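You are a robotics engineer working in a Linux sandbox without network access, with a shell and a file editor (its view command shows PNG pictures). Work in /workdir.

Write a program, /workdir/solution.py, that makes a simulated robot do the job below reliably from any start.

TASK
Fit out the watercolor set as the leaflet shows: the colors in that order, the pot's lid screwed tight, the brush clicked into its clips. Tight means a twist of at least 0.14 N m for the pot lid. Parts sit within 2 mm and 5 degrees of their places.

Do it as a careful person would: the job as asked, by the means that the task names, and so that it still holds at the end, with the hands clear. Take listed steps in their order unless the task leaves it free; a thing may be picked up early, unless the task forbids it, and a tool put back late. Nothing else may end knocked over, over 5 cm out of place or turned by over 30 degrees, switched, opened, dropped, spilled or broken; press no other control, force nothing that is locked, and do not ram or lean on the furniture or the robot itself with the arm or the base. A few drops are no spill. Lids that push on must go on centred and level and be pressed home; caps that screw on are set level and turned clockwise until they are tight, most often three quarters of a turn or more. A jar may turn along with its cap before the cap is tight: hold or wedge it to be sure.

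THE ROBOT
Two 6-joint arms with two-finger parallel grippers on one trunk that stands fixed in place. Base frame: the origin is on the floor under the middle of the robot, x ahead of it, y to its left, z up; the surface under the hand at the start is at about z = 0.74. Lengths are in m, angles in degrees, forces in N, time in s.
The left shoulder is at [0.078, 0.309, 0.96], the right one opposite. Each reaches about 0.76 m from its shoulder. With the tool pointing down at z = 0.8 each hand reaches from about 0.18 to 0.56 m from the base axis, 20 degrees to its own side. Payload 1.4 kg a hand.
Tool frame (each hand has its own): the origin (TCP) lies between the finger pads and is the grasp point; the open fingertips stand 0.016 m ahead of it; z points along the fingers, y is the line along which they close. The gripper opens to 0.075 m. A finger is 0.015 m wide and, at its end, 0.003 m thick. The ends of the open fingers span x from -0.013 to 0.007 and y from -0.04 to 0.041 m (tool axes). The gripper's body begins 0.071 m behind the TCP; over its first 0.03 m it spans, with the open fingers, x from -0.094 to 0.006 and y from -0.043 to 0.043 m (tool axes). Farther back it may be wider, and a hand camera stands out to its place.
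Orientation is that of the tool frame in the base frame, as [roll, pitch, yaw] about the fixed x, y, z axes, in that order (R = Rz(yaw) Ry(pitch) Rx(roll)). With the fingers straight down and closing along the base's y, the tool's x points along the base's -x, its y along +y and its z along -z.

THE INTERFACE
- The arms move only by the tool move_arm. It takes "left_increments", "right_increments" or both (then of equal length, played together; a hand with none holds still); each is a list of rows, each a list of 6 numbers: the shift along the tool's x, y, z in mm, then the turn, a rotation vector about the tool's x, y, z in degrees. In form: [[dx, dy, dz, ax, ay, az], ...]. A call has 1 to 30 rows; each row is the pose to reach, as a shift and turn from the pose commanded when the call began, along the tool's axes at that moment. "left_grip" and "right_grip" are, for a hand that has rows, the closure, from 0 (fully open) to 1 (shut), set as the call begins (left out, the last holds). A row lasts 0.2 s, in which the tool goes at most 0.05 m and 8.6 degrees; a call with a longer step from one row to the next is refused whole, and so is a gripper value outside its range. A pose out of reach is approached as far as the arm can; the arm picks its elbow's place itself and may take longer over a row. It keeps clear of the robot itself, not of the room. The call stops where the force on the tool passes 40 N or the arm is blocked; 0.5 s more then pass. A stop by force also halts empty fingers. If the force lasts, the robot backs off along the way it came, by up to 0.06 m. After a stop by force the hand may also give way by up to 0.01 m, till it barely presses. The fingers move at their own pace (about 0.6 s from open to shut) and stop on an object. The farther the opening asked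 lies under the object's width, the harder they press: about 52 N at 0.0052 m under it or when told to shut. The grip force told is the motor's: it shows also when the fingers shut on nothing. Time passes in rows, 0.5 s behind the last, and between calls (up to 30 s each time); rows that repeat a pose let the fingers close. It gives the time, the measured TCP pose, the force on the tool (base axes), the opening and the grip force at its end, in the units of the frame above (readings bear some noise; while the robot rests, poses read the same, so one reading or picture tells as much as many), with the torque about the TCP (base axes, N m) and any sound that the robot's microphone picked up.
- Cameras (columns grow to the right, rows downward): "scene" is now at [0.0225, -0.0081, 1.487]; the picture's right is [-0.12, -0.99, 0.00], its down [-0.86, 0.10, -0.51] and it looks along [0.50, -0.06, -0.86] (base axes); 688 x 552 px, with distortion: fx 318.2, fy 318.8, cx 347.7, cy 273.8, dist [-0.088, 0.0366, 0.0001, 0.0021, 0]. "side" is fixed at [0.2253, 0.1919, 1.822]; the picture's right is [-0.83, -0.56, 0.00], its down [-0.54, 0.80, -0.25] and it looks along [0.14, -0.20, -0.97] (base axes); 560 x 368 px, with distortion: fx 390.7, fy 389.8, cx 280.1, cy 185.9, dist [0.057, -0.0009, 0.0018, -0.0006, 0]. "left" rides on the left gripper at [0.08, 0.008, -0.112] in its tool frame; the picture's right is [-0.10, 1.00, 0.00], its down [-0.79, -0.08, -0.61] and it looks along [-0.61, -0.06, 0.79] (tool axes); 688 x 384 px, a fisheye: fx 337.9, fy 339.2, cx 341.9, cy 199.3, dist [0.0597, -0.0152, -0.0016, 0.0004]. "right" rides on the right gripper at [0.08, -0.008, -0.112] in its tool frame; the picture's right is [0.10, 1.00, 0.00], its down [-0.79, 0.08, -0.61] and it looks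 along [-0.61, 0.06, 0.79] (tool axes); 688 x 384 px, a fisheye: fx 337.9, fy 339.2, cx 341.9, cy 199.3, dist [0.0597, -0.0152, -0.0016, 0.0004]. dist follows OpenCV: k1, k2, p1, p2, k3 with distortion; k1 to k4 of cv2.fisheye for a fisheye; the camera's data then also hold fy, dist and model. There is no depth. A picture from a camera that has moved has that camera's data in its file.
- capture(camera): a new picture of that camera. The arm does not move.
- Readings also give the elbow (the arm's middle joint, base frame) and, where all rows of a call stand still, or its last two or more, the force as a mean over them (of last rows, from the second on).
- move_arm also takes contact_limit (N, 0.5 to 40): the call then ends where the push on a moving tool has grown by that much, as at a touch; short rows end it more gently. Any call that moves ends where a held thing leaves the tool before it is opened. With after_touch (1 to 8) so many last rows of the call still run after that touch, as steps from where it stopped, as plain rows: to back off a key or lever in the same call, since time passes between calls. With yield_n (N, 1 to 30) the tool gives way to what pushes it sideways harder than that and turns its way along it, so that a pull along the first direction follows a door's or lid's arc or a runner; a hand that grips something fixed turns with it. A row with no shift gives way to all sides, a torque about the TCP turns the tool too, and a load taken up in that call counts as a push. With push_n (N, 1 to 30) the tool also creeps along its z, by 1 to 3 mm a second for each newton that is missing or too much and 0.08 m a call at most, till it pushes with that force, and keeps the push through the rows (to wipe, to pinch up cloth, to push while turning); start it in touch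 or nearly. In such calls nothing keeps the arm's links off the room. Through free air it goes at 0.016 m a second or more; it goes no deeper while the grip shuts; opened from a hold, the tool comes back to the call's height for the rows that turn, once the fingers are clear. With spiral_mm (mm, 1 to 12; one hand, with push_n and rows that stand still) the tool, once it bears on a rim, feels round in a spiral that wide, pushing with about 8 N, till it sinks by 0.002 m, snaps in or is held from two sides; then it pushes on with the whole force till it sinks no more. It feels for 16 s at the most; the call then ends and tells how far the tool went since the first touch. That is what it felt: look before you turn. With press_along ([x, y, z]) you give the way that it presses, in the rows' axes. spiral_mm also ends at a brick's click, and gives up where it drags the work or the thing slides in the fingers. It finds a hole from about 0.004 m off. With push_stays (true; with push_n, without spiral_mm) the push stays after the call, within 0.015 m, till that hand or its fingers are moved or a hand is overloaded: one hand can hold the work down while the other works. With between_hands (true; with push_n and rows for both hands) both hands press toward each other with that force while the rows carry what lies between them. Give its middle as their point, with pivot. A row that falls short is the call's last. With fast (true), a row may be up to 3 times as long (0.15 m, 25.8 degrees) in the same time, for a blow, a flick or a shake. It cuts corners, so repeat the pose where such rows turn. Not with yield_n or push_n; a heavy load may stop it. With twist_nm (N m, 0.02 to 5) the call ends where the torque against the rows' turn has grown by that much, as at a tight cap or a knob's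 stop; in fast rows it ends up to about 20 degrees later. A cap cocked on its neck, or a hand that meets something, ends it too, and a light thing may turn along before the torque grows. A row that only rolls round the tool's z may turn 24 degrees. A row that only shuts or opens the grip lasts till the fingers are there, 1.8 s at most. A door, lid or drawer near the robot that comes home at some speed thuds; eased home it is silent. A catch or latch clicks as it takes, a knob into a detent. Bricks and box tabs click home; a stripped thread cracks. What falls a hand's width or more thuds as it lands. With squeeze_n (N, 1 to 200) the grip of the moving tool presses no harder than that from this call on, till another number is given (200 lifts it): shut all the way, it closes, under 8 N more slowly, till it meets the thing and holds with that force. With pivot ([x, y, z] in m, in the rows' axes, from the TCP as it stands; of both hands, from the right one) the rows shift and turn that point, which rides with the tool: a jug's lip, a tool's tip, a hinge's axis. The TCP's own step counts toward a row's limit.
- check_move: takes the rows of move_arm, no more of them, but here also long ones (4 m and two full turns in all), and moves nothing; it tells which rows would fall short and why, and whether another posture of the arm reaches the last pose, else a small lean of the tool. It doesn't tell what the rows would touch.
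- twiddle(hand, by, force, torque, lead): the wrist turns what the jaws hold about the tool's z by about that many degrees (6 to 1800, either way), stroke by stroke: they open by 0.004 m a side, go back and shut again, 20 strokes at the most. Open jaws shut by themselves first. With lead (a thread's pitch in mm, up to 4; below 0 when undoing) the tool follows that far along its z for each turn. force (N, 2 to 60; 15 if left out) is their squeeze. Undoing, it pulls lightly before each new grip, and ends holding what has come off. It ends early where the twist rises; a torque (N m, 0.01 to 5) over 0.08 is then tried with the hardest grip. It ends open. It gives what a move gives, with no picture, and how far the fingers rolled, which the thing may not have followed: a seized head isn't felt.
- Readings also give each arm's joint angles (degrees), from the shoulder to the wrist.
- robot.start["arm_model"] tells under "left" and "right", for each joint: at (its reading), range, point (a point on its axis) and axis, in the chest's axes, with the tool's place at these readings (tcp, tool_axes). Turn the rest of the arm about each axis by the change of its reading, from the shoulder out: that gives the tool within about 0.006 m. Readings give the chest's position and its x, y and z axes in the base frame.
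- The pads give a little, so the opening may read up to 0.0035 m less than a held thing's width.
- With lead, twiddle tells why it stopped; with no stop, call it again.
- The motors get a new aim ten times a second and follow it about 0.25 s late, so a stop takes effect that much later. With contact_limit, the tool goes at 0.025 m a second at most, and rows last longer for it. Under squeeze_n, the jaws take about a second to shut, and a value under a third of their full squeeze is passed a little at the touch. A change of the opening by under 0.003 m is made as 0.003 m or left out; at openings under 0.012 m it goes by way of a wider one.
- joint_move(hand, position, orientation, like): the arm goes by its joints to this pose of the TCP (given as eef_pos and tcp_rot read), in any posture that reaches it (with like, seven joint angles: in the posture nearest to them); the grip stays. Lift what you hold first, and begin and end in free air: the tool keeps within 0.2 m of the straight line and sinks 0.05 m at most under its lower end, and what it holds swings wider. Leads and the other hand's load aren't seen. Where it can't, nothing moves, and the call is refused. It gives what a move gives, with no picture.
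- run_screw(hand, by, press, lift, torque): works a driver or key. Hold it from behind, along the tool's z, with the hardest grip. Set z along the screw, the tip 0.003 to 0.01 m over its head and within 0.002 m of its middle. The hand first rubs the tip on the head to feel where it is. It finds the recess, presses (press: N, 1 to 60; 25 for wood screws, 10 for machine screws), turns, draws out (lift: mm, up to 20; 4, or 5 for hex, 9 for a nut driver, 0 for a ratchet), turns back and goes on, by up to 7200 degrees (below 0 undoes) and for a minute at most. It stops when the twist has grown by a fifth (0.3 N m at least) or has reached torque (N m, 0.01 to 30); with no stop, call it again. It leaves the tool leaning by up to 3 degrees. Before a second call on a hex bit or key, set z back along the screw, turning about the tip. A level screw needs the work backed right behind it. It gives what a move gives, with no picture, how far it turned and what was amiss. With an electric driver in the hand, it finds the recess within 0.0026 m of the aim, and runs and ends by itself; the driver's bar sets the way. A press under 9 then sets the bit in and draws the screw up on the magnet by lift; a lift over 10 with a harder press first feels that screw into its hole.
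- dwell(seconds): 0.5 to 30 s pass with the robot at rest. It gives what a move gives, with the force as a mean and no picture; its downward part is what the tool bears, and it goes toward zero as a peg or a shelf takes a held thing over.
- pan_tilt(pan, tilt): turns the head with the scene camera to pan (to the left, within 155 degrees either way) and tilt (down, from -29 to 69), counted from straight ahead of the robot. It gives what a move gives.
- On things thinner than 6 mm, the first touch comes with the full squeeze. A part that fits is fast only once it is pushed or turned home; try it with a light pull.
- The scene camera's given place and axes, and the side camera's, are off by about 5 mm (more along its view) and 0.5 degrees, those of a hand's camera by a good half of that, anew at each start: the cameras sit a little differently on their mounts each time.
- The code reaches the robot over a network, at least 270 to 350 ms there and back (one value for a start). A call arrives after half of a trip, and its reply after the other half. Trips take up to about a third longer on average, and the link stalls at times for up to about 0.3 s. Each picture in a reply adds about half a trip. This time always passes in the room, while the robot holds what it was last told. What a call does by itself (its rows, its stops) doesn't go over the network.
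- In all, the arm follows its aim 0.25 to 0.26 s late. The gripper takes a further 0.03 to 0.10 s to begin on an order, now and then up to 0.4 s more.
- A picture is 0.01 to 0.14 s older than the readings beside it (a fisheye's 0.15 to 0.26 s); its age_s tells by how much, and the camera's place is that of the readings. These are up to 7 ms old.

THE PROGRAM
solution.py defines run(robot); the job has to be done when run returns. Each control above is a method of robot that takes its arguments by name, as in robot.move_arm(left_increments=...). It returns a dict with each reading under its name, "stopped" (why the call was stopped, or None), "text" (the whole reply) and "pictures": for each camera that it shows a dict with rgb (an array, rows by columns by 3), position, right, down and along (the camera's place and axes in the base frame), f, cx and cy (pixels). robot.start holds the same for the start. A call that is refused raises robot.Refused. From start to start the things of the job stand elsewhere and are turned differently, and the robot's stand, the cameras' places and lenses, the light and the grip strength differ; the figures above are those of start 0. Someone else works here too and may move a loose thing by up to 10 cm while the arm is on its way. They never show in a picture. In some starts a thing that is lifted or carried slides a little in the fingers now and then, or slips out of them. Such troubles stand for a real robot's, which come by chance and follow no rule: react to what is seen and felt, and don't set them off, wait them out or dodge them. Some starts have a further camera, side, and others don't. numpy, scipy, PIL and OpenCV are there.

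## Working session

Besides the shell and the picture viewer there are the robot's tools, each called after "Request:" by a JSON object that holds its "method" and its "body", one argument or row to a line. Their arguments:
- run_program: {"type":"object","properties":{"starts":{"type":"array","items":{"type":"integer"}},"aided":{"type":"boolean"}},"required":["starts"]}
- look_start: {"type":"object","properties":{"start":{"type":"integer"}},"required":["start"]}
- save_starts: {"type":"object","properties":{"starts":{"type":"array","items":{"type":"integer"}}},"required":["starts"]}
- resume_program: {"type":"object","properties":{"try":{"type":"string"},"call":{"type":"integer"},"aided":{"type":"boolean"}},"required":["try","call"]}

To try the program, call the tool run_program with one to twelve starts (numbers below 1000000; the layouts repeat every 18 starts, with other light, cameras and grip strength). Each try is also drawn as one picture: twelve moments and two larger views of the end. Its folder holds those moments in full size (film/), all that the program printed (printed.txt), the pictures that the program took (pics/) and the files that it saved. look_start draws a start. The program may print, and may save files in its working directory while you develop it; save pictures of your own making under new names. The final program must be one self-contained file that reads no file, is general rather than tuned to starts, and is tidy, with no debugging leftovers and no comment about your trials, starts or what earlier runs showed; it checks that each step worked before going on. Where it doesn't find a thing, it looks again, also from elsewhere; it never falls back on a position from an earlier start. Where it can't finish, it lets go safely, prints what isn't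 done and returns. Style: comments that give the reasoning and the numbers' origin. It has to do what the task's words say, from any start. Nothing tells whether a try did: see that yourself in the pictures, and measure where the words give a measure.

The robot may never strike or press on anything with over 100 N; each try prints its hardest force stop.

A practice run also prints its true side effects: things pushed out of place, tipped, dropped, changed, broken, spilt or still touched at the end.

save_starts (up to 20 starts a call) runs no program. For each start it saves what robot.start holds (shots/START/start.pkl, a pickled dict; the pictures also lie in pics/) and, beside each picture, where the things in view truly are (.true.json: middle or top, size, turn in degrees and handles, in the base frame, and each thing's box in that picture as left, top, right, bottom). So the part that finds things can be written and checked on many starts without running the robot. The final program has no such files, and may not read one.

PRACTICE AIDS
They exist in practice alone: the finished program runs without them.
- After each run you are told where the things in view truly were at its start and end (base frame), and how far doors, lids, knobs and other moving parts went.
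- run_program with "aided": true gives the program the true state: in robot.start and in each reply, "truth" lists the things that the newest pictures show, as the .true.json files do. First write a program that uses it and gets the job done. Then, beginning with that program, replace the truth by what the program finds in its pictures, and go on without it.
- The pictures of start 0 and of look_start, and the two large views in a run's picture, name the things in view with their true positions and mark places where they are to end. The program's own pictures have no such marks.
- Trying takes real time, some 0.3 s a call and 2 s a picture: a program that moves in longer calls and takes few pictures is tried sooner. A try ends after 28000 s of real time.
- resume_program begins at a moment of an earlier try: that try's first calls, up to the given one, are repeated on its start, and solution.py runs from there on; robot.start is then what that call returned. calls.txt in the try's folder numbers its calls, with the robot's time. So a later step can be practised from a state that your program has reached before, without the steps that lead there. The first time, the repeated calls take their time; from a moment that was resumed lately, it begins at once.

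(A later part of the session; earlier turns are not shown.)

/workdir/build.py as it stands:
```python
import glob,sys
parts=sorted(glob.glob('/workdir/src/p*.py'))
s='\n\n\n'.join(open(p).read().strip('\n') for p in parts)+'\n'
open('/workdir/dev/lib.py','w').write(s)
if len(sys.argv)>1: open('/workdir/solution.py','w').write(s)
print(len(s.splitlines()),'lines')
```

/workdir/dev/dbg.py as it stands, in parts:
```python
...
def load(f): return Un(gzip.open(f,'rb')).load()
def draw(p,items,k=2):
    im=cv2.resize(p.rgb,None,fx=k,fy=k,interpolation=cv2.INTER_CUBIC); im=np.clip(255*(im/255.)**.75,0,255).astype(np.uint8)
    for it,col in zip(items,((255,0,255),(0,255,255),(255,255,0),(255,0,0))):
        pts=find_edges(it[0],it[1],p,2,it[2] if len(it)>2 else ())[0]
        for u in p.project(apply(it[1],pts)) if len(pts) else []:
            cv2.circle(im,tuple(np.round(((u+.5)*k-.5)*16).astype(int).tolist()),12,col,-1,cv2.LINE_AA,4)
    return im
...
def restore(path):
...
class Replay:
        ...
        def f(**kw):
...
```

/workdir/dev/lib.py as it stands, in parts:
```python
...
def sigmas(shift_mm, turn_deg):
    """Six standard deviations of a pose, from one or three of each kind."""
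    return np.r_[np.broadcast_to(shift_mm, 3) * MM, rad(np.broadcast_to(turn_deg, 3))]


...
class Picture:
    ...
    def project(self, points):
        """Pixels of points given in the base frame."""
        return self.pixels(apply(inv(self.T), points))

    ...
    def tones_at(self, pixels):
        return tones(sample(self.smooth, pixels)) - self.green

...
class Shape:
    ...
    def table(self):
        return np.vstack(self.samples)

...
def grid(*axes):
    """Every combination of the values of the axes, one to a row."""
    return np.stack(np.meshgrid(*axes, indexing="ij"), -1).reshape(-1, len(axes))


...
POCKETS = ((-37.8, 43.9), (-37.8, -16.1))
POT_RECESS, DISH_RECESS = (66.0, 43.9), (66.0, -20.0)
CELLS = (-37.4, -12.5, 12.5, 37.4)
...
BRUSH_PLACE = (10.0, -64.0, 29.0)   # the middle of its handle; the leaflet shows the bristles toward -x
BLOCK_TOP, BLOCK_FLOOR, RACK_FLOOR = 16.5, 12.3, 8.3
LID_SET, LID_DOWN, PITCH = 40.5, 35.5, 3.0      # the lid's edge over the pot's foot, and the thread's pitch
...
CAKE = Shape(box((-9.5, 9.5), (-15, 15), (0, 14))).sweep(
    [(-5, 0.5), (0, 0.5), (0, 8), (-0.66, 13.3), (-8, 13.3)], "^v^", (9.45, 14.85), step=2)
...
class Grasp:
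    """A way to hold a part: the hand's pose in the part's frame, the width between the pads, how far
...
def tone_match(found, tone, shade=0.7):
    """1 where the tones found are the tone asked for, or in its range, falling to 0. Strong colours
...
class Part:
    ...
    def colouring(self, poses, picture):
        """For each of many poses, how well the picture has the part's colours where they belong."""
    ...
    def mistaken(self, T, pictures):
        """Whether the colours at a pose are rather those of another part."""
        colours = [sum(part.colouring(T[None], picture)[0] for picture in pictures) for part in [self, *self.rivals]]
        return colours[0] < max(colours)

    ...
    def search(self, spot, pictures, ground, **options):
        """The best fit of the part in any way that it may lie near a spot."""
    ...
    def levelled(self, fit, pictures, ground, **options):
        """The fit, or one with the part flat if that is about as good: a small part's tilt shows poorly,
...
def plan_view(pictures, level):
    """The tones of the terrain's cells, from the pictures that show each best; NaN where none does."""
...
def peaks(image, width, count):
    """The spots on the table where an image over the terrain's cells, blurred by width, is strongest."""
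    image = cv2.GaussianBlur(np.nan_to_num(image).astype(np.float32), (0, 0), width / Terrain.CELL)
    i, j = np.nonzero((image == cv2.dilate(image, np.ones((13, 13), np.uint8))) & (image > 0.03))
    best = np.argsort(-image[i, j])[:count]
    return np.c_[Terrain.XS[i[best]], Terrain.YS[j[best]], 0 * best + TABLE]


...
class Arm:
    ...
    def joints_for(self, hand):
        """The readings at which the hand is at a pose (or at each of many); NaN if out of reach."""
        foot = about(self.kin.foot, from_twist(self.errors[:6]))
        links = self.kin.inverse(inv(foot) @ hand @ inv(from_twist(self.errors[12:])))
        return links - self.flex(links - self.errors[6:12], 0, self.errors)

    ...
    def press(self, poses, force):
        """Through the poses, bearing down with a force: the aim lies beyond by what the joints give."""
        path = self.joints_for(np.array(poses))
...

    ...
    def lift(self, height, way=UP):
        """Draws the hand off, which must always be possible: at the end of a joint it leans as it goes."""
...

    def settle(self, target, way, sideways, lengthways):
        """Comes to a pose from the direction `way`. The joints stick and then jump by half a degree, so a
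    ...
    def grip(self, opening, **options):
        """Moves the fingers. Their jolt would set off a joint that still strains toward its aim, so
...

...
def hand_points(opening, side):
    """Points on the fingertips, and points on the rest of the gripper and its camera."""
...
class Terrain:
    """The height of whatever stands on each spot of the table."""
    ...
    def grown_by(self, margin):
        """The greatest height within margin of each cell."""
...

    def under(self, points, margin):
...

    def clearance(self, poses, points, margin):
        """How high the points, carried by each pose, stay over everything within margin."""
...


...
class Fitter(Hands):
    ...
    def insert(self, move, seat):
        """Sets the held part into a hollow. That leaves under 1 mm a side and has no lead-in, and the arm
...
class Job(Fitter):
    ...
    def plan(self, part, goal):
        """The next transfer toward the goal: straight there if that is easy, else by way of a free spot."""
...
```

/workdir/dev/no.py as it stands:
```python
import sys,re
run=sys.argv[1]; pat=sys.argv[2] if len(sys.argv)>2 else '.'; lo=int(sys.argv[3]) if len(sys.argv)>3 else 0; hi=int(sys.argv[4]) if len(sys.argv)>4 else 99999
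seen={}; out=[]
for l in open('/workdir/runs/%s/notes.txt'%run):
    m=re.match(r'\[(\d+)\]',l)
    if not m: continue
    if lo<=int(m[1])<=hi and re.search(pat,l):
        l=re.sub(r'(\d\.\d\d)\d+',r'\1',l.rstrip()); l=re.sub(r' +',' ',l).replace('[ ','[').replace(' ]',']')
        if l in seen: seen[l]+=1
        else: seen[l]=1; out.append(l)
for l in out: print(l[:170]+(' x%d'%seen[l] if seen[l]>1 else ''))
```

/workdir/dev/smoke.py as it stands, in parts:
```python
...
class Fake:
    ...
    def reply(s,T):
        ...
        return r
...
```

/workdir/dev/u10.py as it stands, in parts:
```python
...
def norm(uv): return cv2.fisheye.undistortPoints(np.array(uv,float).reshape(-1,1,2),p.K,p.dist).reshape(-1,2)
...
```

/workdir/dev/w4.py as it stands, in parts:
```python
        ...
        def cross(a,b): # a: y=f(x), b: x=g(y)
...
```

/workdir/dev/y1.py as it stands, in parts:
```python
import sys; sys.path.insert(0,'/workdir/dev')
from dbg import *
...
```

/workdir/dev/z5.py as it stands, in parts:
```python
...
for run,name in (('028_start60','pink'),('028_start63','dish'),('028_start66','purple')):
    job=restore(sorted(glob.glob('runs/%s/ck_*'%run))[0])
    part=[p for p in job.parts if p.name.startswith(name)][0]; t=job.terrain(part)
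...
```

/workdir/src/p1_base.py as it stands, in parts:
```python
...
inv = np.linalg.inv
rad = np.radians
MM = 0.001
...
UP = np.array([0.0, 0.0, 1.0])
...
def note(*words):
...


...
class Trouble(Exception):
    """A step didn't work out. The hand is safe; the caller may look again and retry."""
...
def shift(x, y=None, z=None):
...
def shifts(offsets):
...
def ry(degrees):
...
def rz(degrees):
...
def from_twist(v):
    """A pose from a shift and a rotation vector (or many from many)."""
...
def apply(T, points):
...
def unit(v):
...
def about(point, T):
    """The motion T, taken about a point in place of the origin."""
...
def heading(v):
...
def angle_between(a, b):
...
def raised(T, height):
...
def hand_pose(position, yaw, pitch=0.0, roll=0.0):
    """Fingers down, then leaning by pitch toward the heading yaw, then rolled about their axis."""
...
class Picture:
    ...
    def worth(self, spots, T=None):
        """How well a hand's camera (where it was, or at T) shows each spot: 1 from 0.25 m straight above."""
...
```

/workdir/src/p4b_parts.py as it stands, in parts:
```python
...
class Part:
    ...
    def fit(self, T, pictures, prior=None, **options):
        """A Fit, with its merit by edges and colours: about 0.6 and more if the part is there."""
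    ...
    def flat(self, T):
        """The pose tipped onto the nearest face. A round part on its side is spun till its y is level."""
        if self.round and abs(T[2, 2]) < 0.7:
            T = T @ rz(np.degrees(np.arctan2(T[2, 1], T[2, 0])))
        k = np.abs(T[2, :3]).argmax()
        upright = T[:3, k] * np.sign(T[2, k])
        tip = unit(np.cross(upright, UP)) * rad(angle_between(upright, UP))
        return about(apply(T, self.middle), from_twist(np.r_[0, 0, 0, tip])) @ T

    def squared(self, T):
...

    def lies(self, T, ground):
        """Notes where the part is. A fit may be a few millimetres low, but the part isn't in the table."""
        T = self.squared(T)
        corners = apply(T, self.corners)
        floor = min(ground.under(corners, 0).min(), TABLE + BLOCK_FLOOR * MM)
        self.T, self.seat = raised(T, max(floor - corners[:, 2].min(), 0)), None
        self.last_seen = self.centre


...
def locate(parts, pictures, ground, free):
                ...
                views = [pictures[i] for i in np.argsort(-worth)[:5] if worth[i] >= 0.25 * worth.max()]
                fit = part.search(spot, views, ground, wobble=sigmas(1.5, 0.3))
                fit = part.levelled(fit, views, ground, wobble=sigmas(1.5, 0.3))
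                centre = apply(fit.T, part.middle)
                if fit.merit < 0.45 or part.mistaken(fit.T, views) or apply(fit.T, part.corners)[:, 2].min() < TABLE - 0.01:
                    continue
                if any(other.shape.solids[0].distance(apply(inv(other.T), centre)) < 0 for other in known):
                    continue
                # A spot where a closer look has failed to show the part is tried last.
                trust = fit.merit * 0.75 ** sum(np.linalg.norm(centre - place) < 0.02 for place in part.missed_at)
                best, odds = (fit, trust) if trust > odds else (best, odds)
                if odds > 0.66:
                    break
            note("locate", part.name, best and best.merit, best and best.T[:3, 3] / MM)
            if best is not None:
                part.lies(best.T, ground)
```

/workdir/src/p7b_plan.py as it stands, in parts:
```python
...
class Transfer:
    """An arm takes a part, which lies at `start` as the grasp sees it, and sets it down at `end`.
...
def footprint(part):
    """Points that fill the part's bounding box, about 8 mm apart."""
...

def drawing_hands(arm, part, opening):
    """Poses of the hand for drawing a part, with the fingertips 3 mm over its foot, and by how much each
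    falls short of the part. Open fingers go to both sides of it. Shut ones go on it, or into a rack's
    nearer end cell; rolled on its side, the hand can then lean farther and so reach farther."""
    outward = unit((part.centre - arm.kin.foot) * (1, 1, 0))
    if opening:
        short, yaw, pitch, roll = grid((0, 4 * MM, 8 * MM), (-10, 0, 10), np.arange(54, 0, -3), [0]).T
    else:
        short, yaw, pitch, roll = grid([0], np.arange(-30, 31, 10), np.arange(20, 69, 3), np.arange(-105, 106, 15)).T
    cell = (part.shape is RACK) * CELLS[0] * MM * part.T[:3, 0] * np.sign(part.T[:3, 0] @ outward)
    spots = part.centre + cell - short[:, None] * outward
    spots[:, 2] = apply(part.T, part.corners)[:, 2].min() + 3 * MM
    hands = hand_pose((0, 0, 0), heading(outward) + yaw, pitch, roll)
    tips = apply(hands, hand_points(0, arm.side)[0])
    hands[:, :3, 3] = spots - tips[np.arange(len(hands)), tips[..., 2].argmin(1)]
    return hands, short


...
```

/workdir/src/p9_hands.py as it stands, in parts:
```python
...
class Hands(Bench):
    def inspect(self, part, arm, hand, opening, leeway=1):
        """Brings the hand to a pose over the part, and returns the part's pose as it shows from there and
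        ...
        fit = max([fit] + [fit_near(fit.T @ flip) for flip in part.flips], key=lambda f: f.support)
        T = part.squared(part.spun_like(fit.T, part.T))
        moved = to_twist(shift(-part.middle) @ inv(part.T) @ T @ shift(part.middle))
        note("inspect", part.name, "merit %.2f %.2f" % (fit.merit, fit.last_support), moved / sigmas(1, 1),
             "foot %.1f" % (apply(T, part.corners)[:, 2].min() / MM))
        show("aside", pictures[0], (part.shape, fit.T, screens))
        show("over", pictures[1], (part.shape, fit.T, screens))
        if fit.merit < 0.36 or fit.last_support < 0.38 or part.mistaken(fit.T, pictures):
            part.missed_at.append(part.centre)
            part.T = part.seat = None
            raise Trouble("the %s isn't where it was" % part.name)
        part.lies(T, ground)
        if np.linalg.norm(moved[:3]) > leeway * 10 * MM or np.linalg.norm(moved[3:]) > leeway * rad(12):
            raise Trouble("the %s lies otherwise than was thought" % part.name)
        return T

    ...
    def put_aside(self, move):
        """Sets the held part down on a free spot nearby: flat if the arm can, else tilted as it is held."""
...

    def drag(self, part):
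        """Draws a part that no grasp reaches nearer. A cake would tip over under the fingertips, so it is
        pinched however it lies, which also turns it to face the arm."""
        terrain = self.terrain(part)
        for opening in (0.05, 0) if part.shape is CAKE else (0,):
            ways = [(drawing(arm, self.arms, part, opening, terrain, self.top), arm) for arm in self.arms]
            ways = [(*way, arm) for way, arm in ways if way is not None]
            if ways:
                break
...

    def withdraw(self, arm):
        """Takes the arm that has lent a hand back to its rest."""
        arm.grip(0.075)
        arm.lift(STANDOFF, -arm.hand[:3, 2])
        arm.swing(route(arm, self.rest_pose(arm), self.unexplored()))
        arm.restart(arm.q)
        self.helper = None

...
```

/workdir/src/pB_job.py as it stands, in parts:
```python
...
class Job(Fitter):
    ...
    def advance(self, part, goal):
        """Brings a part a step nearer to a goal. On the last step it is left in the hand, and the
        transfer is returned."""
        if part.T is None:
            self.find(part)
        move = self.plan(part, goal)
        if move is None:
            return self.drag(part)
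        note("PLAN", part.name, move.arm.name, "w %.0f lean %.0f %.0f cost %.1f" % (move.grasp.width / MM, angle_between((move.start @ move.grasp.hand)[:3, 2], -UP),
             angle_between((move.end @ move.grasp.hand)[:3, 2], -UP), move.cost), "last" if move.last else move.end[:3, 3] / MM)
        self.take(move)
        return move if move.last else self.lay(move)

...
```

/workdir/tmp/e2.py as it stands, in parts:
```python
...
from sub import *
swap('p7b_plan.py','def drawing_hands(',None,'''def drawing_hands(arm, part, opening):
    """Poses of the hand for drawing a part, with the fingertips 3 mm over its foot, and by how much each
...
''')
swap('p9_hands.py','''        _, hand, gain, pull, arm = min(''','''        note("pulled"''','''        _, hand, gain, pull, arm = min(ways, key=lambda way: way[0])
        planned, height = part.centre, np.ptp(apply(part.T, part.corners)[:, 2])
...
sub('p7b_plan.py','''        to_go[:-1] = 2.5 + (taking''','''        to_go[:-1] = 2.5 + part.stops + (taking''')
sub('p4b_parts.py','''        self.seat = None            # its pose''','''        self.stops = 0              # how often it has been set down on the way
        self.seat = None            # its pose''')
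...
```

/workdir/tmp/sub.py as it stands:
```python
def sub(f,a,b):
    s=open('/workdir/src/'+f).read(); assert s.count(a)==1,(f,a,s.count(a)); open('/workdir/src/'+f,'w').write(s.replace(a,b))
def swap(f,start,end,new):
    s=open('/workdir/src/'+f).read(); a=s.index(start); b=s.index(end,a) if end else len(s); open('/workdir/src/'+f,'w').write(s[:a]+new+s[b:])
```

View /workdir/tmp/a.png

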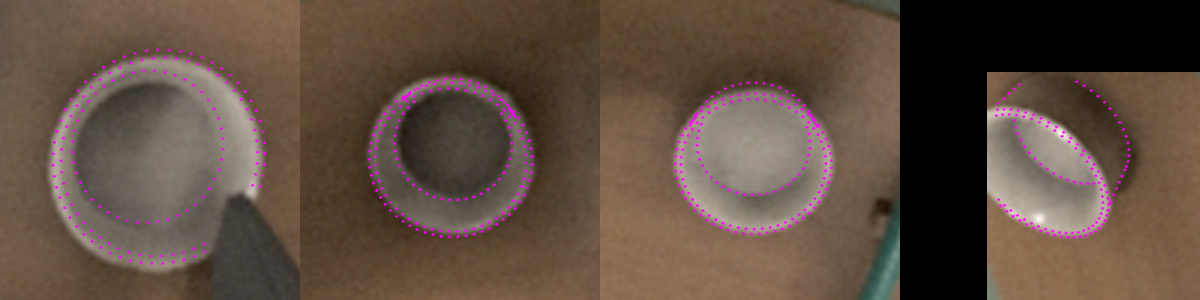

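```bash
cd /workdir && cat > tmp/e3.py <<'E'
import sys; sys.path.insert(0,'tmp')
from sub import *
sub('p4b_parts.py','''                # A spot where a closer look has failed to show the part is tried last.
                trust = fit.merit * 0.75 ** sum(np.linalg.norm(centre - place) < 0.02 for place in part.missed_at)
''','''                # A spot that shows poorly, or where a closer look has failed to show the part, is tried last.
                misses = sum(np.linalg.norm(centre - place) < 0.02 for place in part.missed_at)
                trust = fit.merit * min(worth.sum(), 1) ** 0.3 * 0.75 ** misses
''')
swap('p7b_plan.py','def drawing_hands(',None,'''def hands_over(arm, spots, yaw, pitch, roll):
    """Poses of the hand, turned so from facing the spots, with the lowest fingertip's middle at each spot."""
    hands = hand_pose((0, 0, 0), heading(spots.mean(0) - arm.kin.foot) + yaw, pitch, roll)
    tips = apply(hands, hand_points(0, arm.side)[0])
    hands[:, :3, 3] = spots - tips[np.arange(len(hands)), tips[..., 2].argmin(1)]
    return hands


def snatching(arm, part, opening, terrain):
    """The cost and the pose of the easiest pinch on a small part that pays no heed to how it is turned."""
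    short, yaw, pitch, roll = grid((0, 4, 8), np.arange(-30, 31, 10), np.arange(54, -1, -3), np.arange(-90, 91, 15)).T
    outward = unit((part.centre - arm.kin.foot) * (1, 1, 0))
    hands = hands_over(arm, part.centre - short[:, None] * MM * outward, yaw, pitch, roll)
    tips, body = hand_points(opening, arm.side)
    depth = np.minimum(terrain.clearance(hands, tips, 2 * MM), terrain.clearance(hands, body, 4 * MM)) - 3 * MM
    hands[:, 2, 3] -= np.minimum(depth, 4 * MM)
    room = arm.kin.room(arm.joints_for(hands))
    costs = (np.maximum(12 - room, 0) / 4 + short / 3 - np.minimum(depth / MM, 4) / 2 + (hands[:, 2, 1] / 0.15) ** 2
             + np.where((room > -2) & (depth > -2 * MM), 0, np.inf))
    return costs.min(), hands[costs.argmin()]


def drawing(arm, arms, part, terrain, top):
    """How an arm can draw a part nearer to either arm, with the shut fingertips on it: the cost, the hand's
    pose and the part's way. None if it can't. Rolled on its side, the hand leans farther than for any grasp."""
    # The fingertips go into a rack's nearer end cell. They may slip off, so the hand must clear
    # everything with them down on the table.
    cell = (part.shape is RACK) * CELLS[0] * MM * part.T[:3, 0] * np.sign(part.T[:3, 0] @ (part.centre - arm.kin.foot))
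    foot = apply(part.T, part.corners)[:, 2].min()
    spot = np.r_[(part.centre + cell)[:2], foot + 3 * MM]
    hands = hands_over(arm, spot[None], *grid(np.arange(-30, 31, 10), np.arange(20, 69, 3), np.arange(-105, 106, 15)).T)
    tips, body = hand_points(0, arm.side)
    hands = hands[(arm.kin.room(arm.joints_for(hands)) > 0) & (terrain.clearance(hands, body, 4 * MM) > 3 * MM)]

    def remoteness(point):
        """Within 0.6 m of an arm's foot there are grasps enough for most parts."""
        distance = min(np.linalg.norm((point - other.kin.foot)[:2]) for other in arms)
        return distance - 0.9 * min(distance - 0.6, 0)

    edge = Terrain(np.where(top, terrain.heights, 1))
    best = None
    for way, length in grid(np.arange(0, 360, 7.5), (0.02, 0.035, 0.05, 0.07, 0.1, 0.14, 0.18, 0.23)) if len(hands) else []:
        along = rz(way)[:3, 0]
        gain = remoteness(part.centre) - remoteness(part.centre + length * along)
        cost, steps = 0.12 * length - gain, shifts(np.linspace(0.15, 1, 7)[:, None] * length * along)
        if gain < 6 * MM or best is not None and cost >= best[0]:
            continue
        if edge.under(apply(steps @ part.T, footprint(part)), 4 * MM).max() > foot + 4 * MM:
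            continue
        steps = shifts(np.linspace(0, 1, 6)[:, None] * (length + PULL_SLACK) * along)
        room = np.minimum(arm.kin.room(arm.joints_for(hands)), arm.kin.room(arm.joints_for(steps[-1] @ hands)))
        clear = np.min([terrain.clearance(step @ hands, body, 4 * MM) for step in steps], 0) - 3 * MM
        free = np.min([terrain.clearance(step @ hands, tips, 2 * MM) for step in steps], 0) > 0
        ease = np.minimum(room, clear / MM) * free
        if ease.max() > 0:
            best = cost, hands[ease.argmax()], length * along
    return best
''')
sub('p7b_plan.py','def hands_over(','''PULL_SLACK = 0.015      # a drawn part falls this far short: the joints give and the fingertips have play


def hands_over(''')
swap('p9_hands.py','    def drag(self, part):','    def withdraw(','''    def snatch(self, part, opening=0.05):
        """Moves a cake that no regular grasp reaches to a better place. Returns whether there is a way to."""
        ways = [(*snatching(arm, part, opening, self.terrain(part)), arm) for arm in self.arms]
        cost, hand, arm = min(ways, key=lambda way: way[0])
        if np.isinf(cost):
            return False
        planned = part.centre
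        T = self.inspect(part, arm, raised(hand, 0.035), opening)
        arm.settle(shift(apply(T, part.middle) - planned) @ hand, UP, 3 * MM, 2 * MM)
        arm.grip(0.0, squeeze_n=part.squeeze)
        note("snatch", arm.name, cost, arm.opening, np.degrees(arm.q))
        if arm.opening < 0.01:
            arm.grip(opening)
            arm.lift(0.035)
            raise Trouble("the fingers don't get hold of the %s" % part.name)
        # The pads have turned it square and centred it. Their opening tells which of its sides they hold.
        held = inv(arm.hand) @ T
        axis, middle = held[:3, np.abs(np.ptp(part.corners, axis=0) - arm.opening).argmin()], apply(held, part.middle)
        held = shift(0, -middle[1], 0) @ about(middle, aligning(axis * np.sign(axis[1]), (0, 1, 0))) @ held
        move = Transfer(part, arm, Grasp(inv(held), arm.opening / MM, 11, (7, 4), 0), T, None, False, cost)
        self.load, part.T = move, None
        arm.lift(0.02)
        self.put_aside(move)
        return True

    def drag(self, part):
        """Draws a part that no grasp reaches nearer, with the shut fingertips pressed on it."""
        terrain = self.terrain(part)
        ways = [(drawing(arm, self.arms, part, terrain, self.top), arm) for arm in self.arms]
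        ways = [(*way, arm) for way, arm in ways if way is not None]
        if not ways:
            part.missed()
            raise Trouble("the %s is out of reach" % part.name)
        _, hand, way, arm = min(ways, key=lambda way: way[0])
        planned, height = part.centre, np.ptp(apply(part.T, part.corners)[:, 2])
        T = self.inspect(part, arm, raised(hand, height + 0.02), 0.0)
        hand = shift(apply(T, part.middle) - planned) @ raised(hand, height - 7 * MM)
        note("drag", arm.name, way / MM, np.degrees(arm.joints_for(hand)))
        arm.settle(raised(hand, 7 * MM), UP, 3 * MM, 3 * MM)
        arm.press([hand], 4)
        arm.press([shift(share * (way + PULL_SLACK * unit(way))) @ hand for share in np.linspace(0.05, 1, 8)], 4)
        note("pulled", (arm.hand - hand)[:3, 3] / MM, arm.reply[arm.name + "_force"])
        part.lies(shift(way) @ T, terrain)
        part.last_seen = part.centre - way / 2
        arm.lift(0.035)
        self.inspect(part, arm, arm.hand, 0.0, leeway=np.inf)

''')
sub('p9_hands.py','''            part.missed_at.append(part.centre)
            part.T = part.seat = None
''','''            part.missed()
''')
sub('p4b_parts.py','''    def lies(self, T, ground):''','''    def missed(self):
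        """Notes that the part can't be had where it was thought to be."""
        self.missed_at.append(self.centre)
        self.T = self.seat = None

    def lies(self, T, ground):''')
sub('p4b_parts.py','''        upright = T[:3, k] * np.sign(T[2, k])
        tip = unit(np.cross(upright, UP)) * rad(angle_between(upright, UP))
        return about(apply(T, self.middle), from_twist(np.r_[0, 0, 0, tip])) @ T
''','''        return about(apply(T, self.middle), aligning(T[:3, k] * np.sign(T[2, k]), UP)) @ T
''')
sub('pB_job.py','''        if move is None:
            return self.drag(part)
''','''        if move is None:
            return None if part.shape is CAKE and self.snatch(part) else self.drag(part)
''')
E
python tmp/e3.py; sed -n 1,135p src/p1_base.py
```

```text
from copy import copy
from functools import cached_property

import cv2
import numpy as np
from scipy.optimize import least_squares, linear_sum_assignment
from scipy.spatial import ConvexHull
from scipy.spatial.transform import Rotation

inv = np.linalg.inv
rad = np.radians
MM = 0.001
TABLE = 0.74                # the table's height; the calibration makes it exact
UP = np.array([0.0, 0.0, 1.0])
SIDE = {"left": 1, "right": -1}


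def note(*words):
    pass


def show(*things):
    pass


def truth(*things):
    pass


def keep(*things):
    pass


def mark(*things):
    pass


class Trouble(Exception):
    """A step didn't work out. The hand is safe; the caller may look again and retry."""


# ----------------------------------------------------------------------------
# Rigid motions, as 4 x 4 matrices
# ----------------------------------------------------------------------------

def pose(rotation=None, position=(0, 0, 0)):
    T = np.eye(4)
    if rotation is not None:
        T[:3, :3] = rotation
    T[:3, 3] = position
    return T


def shift(x, y=None, z=None):
    return pose(None, x if y is None else (x, y, z))


def shifts(offsets):
    T = np.tile(np.eye(4), np.shape(offsets)[:-1] + (1, 1))
    T[..., :3, 3] = offsets
    return T


def turn(axis, angle):
    """Turn about a coordinate axis (0, 1, 2) by an angle or an array of angles (radians)."""
    angle = np.asarray(angle, float)
    T = np.zeros(angle.shape + (4, 4))
    i, j = (axis + 1) % 3, (axis + 2) % 3
    T[..., axis, axis] = T[..., 3, 3] = 1
    T[..., i, i] = T[..., j, j] = np.cos(angle)
    T[..., j, i] = np.sin(angle)
    T[..., i, j] = -np.sin(angle)
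    return T


def rx(degrees):
    return turn(0, rad(degrees))


def ry(degrees):
    return turn(1, rad(degrees))


def rz(degrees):
    return turn(2, rad(degrees))


def from_twist(v):
    """A pose from a shift and a rotation vector (or many from many)."""
    T = shifts(v[..., :3])
    T[..., :3, :3] = Rotation.from_rotvec(v[..., 3:]).as_matrix()
    return T


def to_twist(T):
    return np.concatenate([T[..., :3, 3], Rotation.from_matrix(T[..., :3, :3]).as_rotvec()], -1)


def adjoint(T):
    """Carries twists from a frame at T into the frame that T is given in."""
    R = T[:3, :3]
    return np.block([[R, np.cross(np.eye(3), T[:3, 3]) @ R], [np.zeros((3, 3)), R]])


def apply(T, points):
    return np.asarray(points) @ np.swapaxes(T[..., :3, :3], -1, -2) + T[..., None, :3, 3].reshape(
        T.shape[:-2] + (1,) * (np.ndim(points) > 1) + (3,))


def unit(v):
    return v / (np.linalg.norm(v, axis=-1, keepdims=True) + 1e-12)


def about(point, T):
    """The motion T, taken about a point in place of the origin."""
    return shift(point) @ T @ shift(-np.asarray(point))


def heading(v):
    return np.degrees(np.arctan2(v[..., 1], v[..., 0]))


def angle_between(a, b):
    return np.degrees(np.arccos(np.clip(np.sum(unit(a) * unit(b), -1), -1, 1)))


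def raised(T, height):
    return shift(0, 0, height) @ T


def sigmas(shift_mm, turn_deg):
    """Six standard deviations of a pose, from one or three of each kind."""
    return np.r_[np.broadcast_to(shift_mm, 3) * MM, rad(np.broadcast_to(turn_deg, 3))]
```

```bash
cd /workdir && cat > tmp/e4.py <<'E'
import sys; sys.path.insert(0,'tmp')
from sub import *
sub('p1_base.py','''def raised(T, height):''','''def aligning(a, b):
    """The least turn that takes the direction a to b."""
    return from_twist(np.r_[0, 0, 0, unit(np.cross(a, b)) * rad(angle_between(a, np.asarray(b)))])


def raised(T, height):''')
E
python tmp/e4.py; python build.py; cat > dev/z4.py <<'E'
import sys; sys.path.insert(0,'/workdir/dev')
from y1 import *
import glob
hollow=lambda c: shift(np.r_[c,BLOCK_FLOOR]*MM)
lib.note=lambda *a:None
for run in sys.argv[1:]:
    job=restore(sorted(glob.glob('runs/%s/ck_*'%run))[0]); out=[]
    seats=[hollow(c) for c in POCKETS]; seats+=[s@shift(x*MM,0,RACK_FLOOR*MM) for s in seats[:2] for x in CELLS]
    seats+=[hollow(POT_RECESS),raised(hollow(POT_RECESS),LID_SET*MM),hollow(DISH_RECESS),shift(np.array(BRUSH_PLACE)*MM)@ry(-90)]
    t0=time.time()
    for part,seat in zip(job.parts,seats):
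        if part.T is None: out.append(part.name+' UNKNOWN'); continue
        steps=[]
        for k in range(7):
            move=job.plan(part,job.block@seat)
            if move is None:
                terrain=job.terrain(part)
                if part.shape is CAKE:
                    cost,hand,arm=min([(*snatching(a,part,.05,terrain),a) for a in job.arms],key=lambda w:w[0])
                    if np.isfinite(cost):
                        held=inv(hand)@part.T; kk=np.abs(held[1,:2]).argmax(); axis=held[:3,kk]; middle=apply(held,part.middle)
                        held=shift(0,-middle[1],0)@about(middle,aligning(axis*np.sign(axis[1]),(0,1,0)))@held
                        move=Transfer(part,arm,Grasp(inv(held),(19,30)[kk],11,(7,4),0),part.T,None,False,cost)
                        part.T=None; job.lay=lambda m:None; arm.q=arm.joints_for(raised(hand,.02))
                        try: job.put_aside(move)
                        except Trouble as t: steps.append(str(t)); break
                        part.T=move.end; steps.append('snatch%s:%.1f(l%d)->(%d,%d,up%.1f)'%(arm.name[0],cost,angle_between(hand[:3,2],-UP),*move.end[:2,3]*1e3,move.end[2,2])); continue
                ways=[(drawing(a,job.arms,part,terrain,job.top),a) for a in job.arms]; ways=[(*w,a) for w,a in ways if w is not None]
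                if not ways: steps.append('STUCK'); break
                left,hand,gain,arm=min(ways,key=lambda w:w[0]); steps.append('drag%s(%d,%d|l%d)'%(arm.name[0],*gain[:2]*1e3,angle_between(hand[:3,2],-UP)))
                part.T=shift(gain)@part.T
            else:
                steps.append('%s%d:%.0f'%(move.arm.name[0],move.grasp.width*1e3,move.cost))
                if move.last: break
                part.T=move.end; part.stops+=1
        else: steps.append('LOOP')
        if len(steps)>2 or any(s[0] not in 'lr' for s in steps) or move.cost>10: out.append(part.name.split()[0]+' '+' '.join(steps))
        part.T=job.block@seat; part.seat=seat
    print(run,int(run.split('start')[1])%18,'%.0fs'%(time.time()-t0),'; '.join(out),flush=True)
E
R=$(for d in runs/02[3-8]_start*; do f=$(ls $d/ck_* 2>/dev/null| head -1); [ -n "$f" ] && [ -n "$(ls $d/keep_* 2>/dev/null)" ] && basename $d; done); echo $R | wc -w; A=$(echo "$R" | tail -30 | awk 'NR%2'); B=$(echo "$R" | tail -30| awk 'NR%2==0'); (OMP_NUM_THREADS=1 timeout 560 python dev/z4.py $A > tmp/o1.txt 2>&1 &  OMP_NUM_THREADS=1 timeout 560 python dev/z4.py $B > tmp/o2.txt 2>&1; wait); cat tmp/o1.txt tmp/o2.txt | sort -k2 -n
```

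```text
2619 lines
36
027_start37 1 42s rack dragl(-26,-64|l56) r53:11; purple r19:11
028_start55 1 42s rack dragl(-26,-64|l50) r53:11; purple r19:11
023_start2 2 43s brown snatchl:-2.0(l51)->(440,75,up1.0) r30:1
027_start39 3 33s 
028_start57 3 30s 
023_start4 4 27s 
027_start41 5 33s 
023_start6 6 44s pink snatchl:-2.0(l48)->(418,131,up0.0) l30:5
027_start42 6 43s pink snatchl:-2.0(l54)->(412,118,up0.0) l30:5
028_start60 6 36s pink snatchl:-2.0(l51)->(418,131,up0.0) l30:5
027_start43 7 61s 
028_start61 7 53s 
027_start44 8 31s 
023_start9 9 56s blue l19:13
028_start63 9 50s blue l19:13; dish STUCK
027_start46 10 28s brown cake UNKNOWN
028_start64 10 30s 
027_start47 11 28s 
027_start48 12 32s pink snatchl:-2.0(l51)->(490,75,up1.0) r30:3; purple snatchr:0.2(l48)->(440,75,up1.0) r30:1
028_start66 12 32s pink snatchl:-2.0(l51)->(490,75,up1.0) l30:3; purple snatchr:1.8(l48)->(515,75,up1.0) r30:3
027_start49 13 31s rack dragr(-36,-135|l47) r53:12
028_start67 13 35s rack dragl(-42,55|l47) l53:9
028_start85 13 33s rack dragl(-43,24|l44) l53:11
027_start50 14 32s 
028_start68 14 37s 
023_start16 16 42s 
027_start52 16 31s brown cake UNKNOWN
028_start70 16 35s 
023_start17 17 29s 
```

```bash
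cd /workdir && grep -h "brown" runs/027_start46/notes.txt runs/027_start52/notes.txt | cut -c1-120 | head -24; grep -h "locate brown" runs/028_start*/notes.txt | cut -c1-80 | head -14; python dev/no.py 028_start60 . 100 265 | grep -v "settle\|sight\|costs\|bite\|closed" | cut -c1-170
```

```text
[88] locate brown cake None None
[88] locate brown cake None None
[88] locate brown cake None None
[79] locate brown cake None None
[79] locate brown cake None None
[79] locate brown cake None None
[443] MARK brown cake real 1566 clock 1014.9
[476] locate brown cake None None
[476] locate brown cake None None
[476] locate brown cake None None
[476] TROUBLE the brown cake is nowhere to be seen
[508] locate brown cake 0.7138404057891876 [459.7 264.5 740.6]
[508] PLAN brown cake left w 30 lean 10 10 cost 3.8 [390.  50. 748.]
[515] inspect brown cake merit 0.84 0.75 [ 1.1 -0.1  0.6 -0.   0.   0.3] foot 741.2
[526] PLAN brown cake right w 30 lean 10 10 cost 1.6 last
[534] inspect brown cake merit 0.83 0.73 [ 0.7 -0.9  1.3 -0.   0.   0.7] foot 749.3
[546] TRUE brown cake [ 1.1 -0.3  1.2] tilt 1 yaw 0.0 [0.761, 0.775]
[554] JUDGE brown cake seated 0.76/0.69 wrong 7 0.55 free 0.77/0.69 [0.7 0.7 1.1 1.5 0.8 0.7] [ 0.7  0.7  0.8  0.1 -0.  
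[554] TRUE brown cake [1.1 0.6 1.2] tilt 0 yaw 0.0 [0.761, 0.775]
[862] JUDGE brown cake seated 0.81/0.79 wrong 3 0.66 free 0.81/0.79 [ 0.2 -0.1  0.4  1.2 -0.2 -0.7] [ 0.2 -0.2  0.2  0.1
[862] TRUE brown cake [ 0.4 -0.1  0.4] tilt 0 yaw 0.0 [0.761, 0.775]
[79] locate brown cake 0.8104228347028057 [389.5 -72.1 740.2]
[285] locate brown cake 0.7363395451586698 [391.1 -73.  739.3]
[317] locate brown cake 0.7490518399413785 [389.9 -71.5 739.2]
[348] locate brown cake 0.7573350851781929 [388.2 -71.9 738.7]
[380] locate brown cake 0.7907502616235724 [389.  -71.6 739.3]
[411] locate brown cake 0.7692039077919592 [390.9 -73.2 738.9]
[444] locate brown cake 0.7577724660292567 [389.  -73.1 739.3]
[474] locate brown cake 0.7405645366585137 [390.4 -71.  739. ]
[507] locate brown cake 0.7836282121062356 [390.4 -72.8 739.7]
[86] locate brown cake 0.7368122155757239 [ 318.6 -149.1  739.1]
[79] locate brown cake 0.4918357401488651 [412.8 299.3 751.6]
[261] locate brown cake 0.4678296975221222 [ 340.1 -251.   748.9]
[294] locate brown cake 0.4797162466796693 [ 330.5 -305.3  754.6]
[326] locate brown cake 0.473255794875775 [ 327.2 -240.3  743.5]
[103] JUDGE pot seated 0.70/0.79 wrong 8 0.61 free 0.71/0.80 [0.1 -0.5 0.8 -0. -0.4 0.] [0.3 0.4 0.2 -0.1 -0. 2.]
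[103] TRUE pot [0.7 0.3 0.7] tilt 0 yaw 83.0 [0.75, 0.79]
[103] MARK lid real 468 clock 246.2
[103] PLAN lid right w 43 lean 36 36 cost 3.8 last
[107] inspect lid merit 0.74 0.82 [-2. -1. -0.7 0. -0. 0.] foot 739.3
[113] in hand 0.54 0.60 [0.1 0.1 -0.2 0.2 -0.7 -0.1]
[114] insert (-1, 1) 1
[116] in hand 0.65 0.78 [0.1 -0.1 0.1 -0.4 -0.2 0.3]
[118] level [6.4 0.8 9.8 -0.8 -1.1 0.3] [0.5, 0.8, 0.8]
[119] in hand 0.65 0.79 [0. -0. 0. -0.1 -0.1 0.1]
[119] set [4.5 4.9 7.8] tilt 1
[119] TRUE lid [4. 4.3 9.5] tilt 1 yaw 71.0 [0.80, 0.81]
[120] insert (-1, 1) 1
[122] in hand 0.68 0.77 [-0.1 0. 0. -0. 0.1 0.]
[123] level [2.9 -0.1 10.7 -0.7 -0.8 0.3] [1.4, 0.2, -0.9]
[124] in hand 0.64 0.78 [0. 0. 0. 0. -0. -0.]
[124] set [2.7 1.5 9.9] tilt 1
[124] TRUE lid [3.3 1.2 10.5] tilt 0 yaw 71.0 [0.80, 0.81]
[125] insert (-1, 1) 1
[127] in hand 0.67 0.79 [-0.1 0. 0. 0. 0. -0.]
[128] level [1.3 -0.6 7.2 -0.9 -1.1 0.1] [-1.7, -0.5, -1.0]
[129] in hand 0.64 0.80 [0. 0. 0. -0. 0. 0.]
[129] set [2.3 -1.4 7.3] tilt 1
[129] TRUE lid [3.5 -0.8 7.5] tilt 1 yaw 71.0 [0.8, 0.81]
[130] insert (-1, -1) 1
[132] in hand 0.63 0.76 [-0. -0. -0. -0.2 -0.1 0.1]
[134] level [4.3 -4.9 8. -0.9 -2.2 -0.1] [7.3, 4.6, 0.1]
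[135] in hand 0.65 0.80 [0. -0. 0. 0. -0.1 -0.]
[135] set [5.3 4.4 6.8] tilt 2
[135] TRUE lid [5. 4.4 7.5] tilt 2 yaw 71.0 [0.8, 0.81]
[136] TROUBLE the lid doesn't go in
[138] in hand 0.66 0.73 [0. 0. 0.1 0.1 0. -0.1]
[142] PLAN lid right w 43 lean 36 36 cost 4.8 last
[146] inspect lid merit 0.75 0.81 [0.7 0. -1.6 0. -0. 0.] foot 738.4
[151] in hand 0.58 0.63 [-0.2 0.1 0. -0.1 0.1 0.]
[152] insert (-1, 1) 1
[154] in hand 0.71 0.78 [-0.1 0. -0.3 0. -0.7 -0.]
[156] level [3.6 -0.9 6.4 -0.9 -0.9 0.1] [1.0, -0.4, 0.3]
[157] in hand 0.65 0.80 [0.1 -0. -0. 0. -0.3 -0.]
[157] set [4. 0.6 5.7] tilt 1
[157] TRUE lid [4.4 0.3 6.5] tilt 1 yaw -79.0 [0.79, 0.81]
[158] insert (-1, -1) 1
[160] in hand 0.66 0.79 [0. 0. -0.1 -0.2 -0.1 0.1]
[162] level [-0.7 -2.4 -0.1 -0.2 -0.5 -0.4] [-0.7, 0.1, -0.7]
[163] in hand 0.67 0.80 [-0. -0. 0. 0.1 0.2 -0.1]
[163] set [0.3 0.5 -0.6] tilt 0
[163] TRUE lid [0.4 -0.1 0.5] tilt 1 yaw -80.0 [0.79, 0.80]
[170] JUDGE lid seated 0.70/0.80 wrong 1 0.49 free 0.70/0.79 [0.4 -1. -0.3 0.4 -0.3 -0.] [0.2 -1. -0.2 0.2 -0.1 -2.]
[170] TRUE lid [0.5 -1.1 -0.5] tilt 0 yaw -80.0 [0.79, 0.80]
[170] JUDGE pot seated 0.50/0.77 wrong 7 0.71 free 0.35/0.38 [0.7 -1.1 9.5 -1.9 -2.3 0.] [0.7 -0.7 -0. 0.1 0.1 -2.]
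[170] TRUE pot [0.5 -1.1 0.5] tilt 0 yaw 79.0 [0.75, 0.79]
[170] MARK lid real 707 clock 379.6
[170] PLAN lid right w 43 lean 36 36 cost 4.7 last
[174] inspect lid merit 0.71 0.73 [-1.2 -0.5 1. -0.2 0.2 0.] foot 793.8
[178] in hand 0.63 0.76 [-1.3 -0.1 -0.8 -0.4 -0.5 0.3]
[179] insert (-1, 1) 1
[181] in hand 0.69 0.74 [-0. -0. 0. -0.2 -0. 0.2]
[182] level [0.7 2.3 -0.6 -0.2 -0.1 -0.1] [-1.6, -0.8, -0.9]
[183] in hand 0.67 0.79 [-0. -0.1 0.1 -0.1 -0.1 0.1]
[183] set [0.6 0.7 -0.7] tilt 0
[183] TRUE lid [-0.2 -0.4 0.5] tilt 1 yaw -50.0 [0.79, 0.80]
[190] JUDGE lid seated 0.76/0.84 wrong 3 0.47 free 0.75/0.84 [-1.4 0.2 -0.5 0.3 -0.5 0.] [-1.7 0.3 -0.3 0.1 -0.3 -2.]
[190] TRUE lid [-1.2 -0.5 -0.5] tilt 0 yaw -50.0 [0.79, 0.80]
[190] JUDGE pot seated 0.54/0.85 wrong 6 0.78 free 0.37/0.39 [-1. 0.2 9.1 -0.2 -4.1 -0.] [-0.9 0.2 -0. 0. -0. 2.]
[190] TRUE pot [-1.2 -0.5 0.5] tilt 0 yaw -71.0 [0.75, 0.79]
[190] MARK lid real 769 clock 416.3
[190] PLAN lid right w 43 lean 41 41 cost 5.3 last
[194] inspect lid merit 0.74 0.82 [0.5 -1.7 0.8 -0.2 0.2 0.] foot 793.4
[200] in hand 0.58 0.77 [-0.4 0.1 -0.4 0.2 -0.7 -0.2]
[207] in hand 0.59 0.76 [-0.3 0.4 -0.1 0.7 -0. -0.7]
[208] insert (-1, 1) 1
[210] in hand 0.64 0.76 [-0. 0.1 0.1 0.6 0.1 -0.6]
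[211] level [1.2 1.7 1.1 -0.3 0.1 -0.2] [7.0, 2.0, -2.2]
[212] in hand 0.60 0.76 [-0.1 -0. 0. 0. -0.1 -0.]
[212] set [-0.1 0.3 -0.] tilt 0
[212] TRUE lid [-0.3 -0.7 0.5] tilt 1 yaw -46.0 [0.79, 0.80]
[219] JUDGE lid seated 0.71/0.83 wrong 1 0.51 free 0.70/0.81 [0.4 -0.9 -0.3 0.1 -0.2 -0.] [0.2 -1. -0.2 0.1 -0.1 -2.]
[219] TRUE lid [0.8 -1.6 -0.5] tilt 0 yaw -46.0 [0.79, 0.80]
[219] JUDGE pot seated 0.40/0.48 wrong 5 0.70 free 0.32/0.32 [1.1 -0.8 10.4 3. -5.5 0.] [0.5 1.1 -0. 0. -0. -2.]
[219] TRUE pot [0.8 -1.6 0.5] tilt 0 yaw -67.0 [0.75, 0.79]
[219] MARK pot real 847 clock 469.2
[229] locate pot None None x3
[261] locate rack 0.74 [559.6 308.5 742.3]
[261] locate rack 0.69 [491.3 192.7 745.8]
[261] locate yellow cake 0.78 [417.1 145. 747.6]
[261] locate orange cake 0.76 [571.9 114.6 746.9]
[261] locate red cake 0.71 [418.7 217.1 744.9]
[261] locate pink cake 0.82 [587.5 185.3 745.7]
[261] locate purple cake 0.76 [311.1 -27.9 737.6]
[261] locate blue cake 0.85 [618.1 61.3 738.8]
[261] locate green cake 0.80 [465.6 307.3 746.3]
[261] locate brown cake 0.46 [340.1 -251. 748.9]
[261] locate pot None None x3
[261] locate dish 0.63 [457.8 -317.4 746.6]
[261] locate brush 0.68 [344.6 -313.8 758.6]
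[261] TROUBLE the pot is nowhere to be seen
```

```bash
cd /workdir && cat > dev/z7.py <<'E'
import sys; sys.path.insert(0,'/workdir/dev')
from y1 import *
import glob
rows=[]
for run in sys.argv[1:]:
    (pics,job),tr0,tr=load(glob.glob('runs/%s/keep_*'%run)[0])
    job2=restore(sorted(glob.glob('runs/%s/ck_*'%run))[0]); part=job2.rows[1][3]; part.T=None
    true=np.array([x for x in tr if 'cake' in x['name']][-1]['centre']); tt=[x for x in tr if 'cake' in x['name']]
    ground=job.terrain(); free=job.top
    plan=np.where(free[...,None],plan_view(pics,TABLE+.017),np.nan)
    odd=1-np.max([tone_match(plan*(1,1,.6),tone) for tone in (np.zeros(3),BOARD,BEECH)],0)
    taken=Terrain()
    for o in job2.parts:
        if o.T is not None: taken.add(o.T,o.shape.solids)
    signs=odd*(taken.grown_by(8*MM)<TABLE+MM)
    print(run,len(tt),true*1e3,tt[-1]['tilt'],'peaks',[tuple((s[:2]*1e3).astype(int).tolist()) for s in peaks(signs*tone_match(plan,part.paint[0,6:]),6*MM,8)],[tuple((s[:2]*1e3).astype(int).tolist()) for s in peaks(signs,6*MM,8)])
    spot=np.r_[true[:2],TABLE]
    worth=np.array([p.worth(spot[None]+.015*UP)[0] for p in pics])
    views=[pics[i] for i in np.argsort(-worth)[:5] if worth[i]>=.25*worth.max()]
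    fit=part.search(spot,views,ground,wobble=sigmas(1.5,.3)); f2=part.levelled(fit,views,ground,wobble=sigmas(1.5,.3))
    print('   %.2f'%worth.max(),'%.2f %.2f | %.2f %.2f'%(fit.merit,fit.support,f2.merit,f2.support),f2.T[:3,3]*1e3,[round(float(part.colouring(f2.T[None],p)[0]),2) for p in views],part.mistaken(f2.T,views),'tones',[p.tones_at(p.project(apply(f2.T,(0,0,.0135))[None]))[0].round(2).tolist() for p in views[:3]])
    ims=[]
    for p in views:
        u=p.project(apply(f2.T,part.middle)[None])[0].astype(int); im=cv2.copyMakeBorder(draw(p,[(CAKE,f2.T)],3),200,200,200,200,0)
        ims.append(im[u[1]*3+100:u[1]*3+300,u[0]*3+100:u[0]*3+300,::-1])
    ims+=[ims[0]*0]*(5-len(ims)); rows.append(np.hstack(ims))
cv2.imwrite('tmp/a.png',np.vstack(rows))
E
python dev/z7.py 027_start46 027_start52 028_start60 028_start64 028_start70
```

```text
027_start46 8 [368. -35. 747.] 0 peaks [(406, 288), (428, 310), (458, -267), (362, -25), (376, 300), (458, -231), (412, -237), (398, 352)] [(450, -149), (494, 34), (486, -27), (466, 86), (528, 116), (396, -195), (410, -151), (594, -121)]
   0.66 0.77 0.78 | 0.76 0.77 [363.2 -28.4 737.1] [0.62, 0.86, 0.65, 0.83, 0.81] False tones [[0.45, -0.04, 0.01], [0.64, 0.27, -0.51], [0.62, 0.24, -0.42]]
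027_start52 8 [446. 262. 747.] 0 peaks [(372, -415), (448, -425), (420, -405), (420, -423), (456, -473), (420, -475), (428, 198), (462, 264)] [(572, -275), (558, -45), (468, -47), (370, -623), (456, -277), (498, -305), (426, -213), (364, -299)]
   0.89 0.69 0.67 | 0.77 0.75 [461.5 264.3 737.7] [0.94, 0.74, 0.65, 0.83, 0.78] False tones [[0.51, 0.06, -0.26], [0.42, -0.02, -0.19], [0.63, 0.28, -1.15]]
028_start60 8 [482.  67. 749.] 90 peaks [(414, 294), (366, 296), (372, -281), (370, -319), (322, -315), (456, 172), (454, 196), (454, 218)] [(476, 68), (328, -197), (478, -121), (416, -199), (542, -129), (570, 76), (240, -581), (380, -201)]
   0.85 0.64 0.77 | 0.63 0.77 [479.7  65.9 749.6] [0.72, 0.46, 0.55, 0.4, 0.46] False tones [[0.4, 0.12, -0.81], [0.22, -0.09, 0.17], [0.2, -0.12, 0.63]]
028_start64 8 [368. -35. 747.] 0 peaks [(394, 286), (402, 308), (364, -23), (412, -229), (460, -269), (458, -221), (582, 324), (540, -329)] [(712, 164), (486, -29), (564, -117), (712, 140), (734, -171), (518, 118), (566, 114), (418, -149)]
   0.66 0.77 0.79 | 0.76 0.78 [364.5 -27.1 738.1] [0.68, 0.76, 0.68, 0.71, 0.83] False tones [[0.48, -0.03, -0.09], [0.64, 0.24, -0.29], [0.62, 0.22, -0.34]]
028_start70 8 [446. 262. 747.] 0 peaks [(446, 272), (410, -415), (410, -397), (364, -379), (364, -405), (366, -355), (442, -421), (422, 202)] [(442, -133), (470, -43), (378, -295), (430, -47), (434, -277), (532, -41), (444, -197), (376, -17)]
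   0.88 0.70 0.69 | 0.69 0.66 [447.3 265.2 736.4] [0.68, 0.72, 0.73, 0.58, 0.85] False tones [[0.42, -0.02, -0.01], [0.63, 0.28, -0.91], [0.63, 0.36, -1.04]]
```

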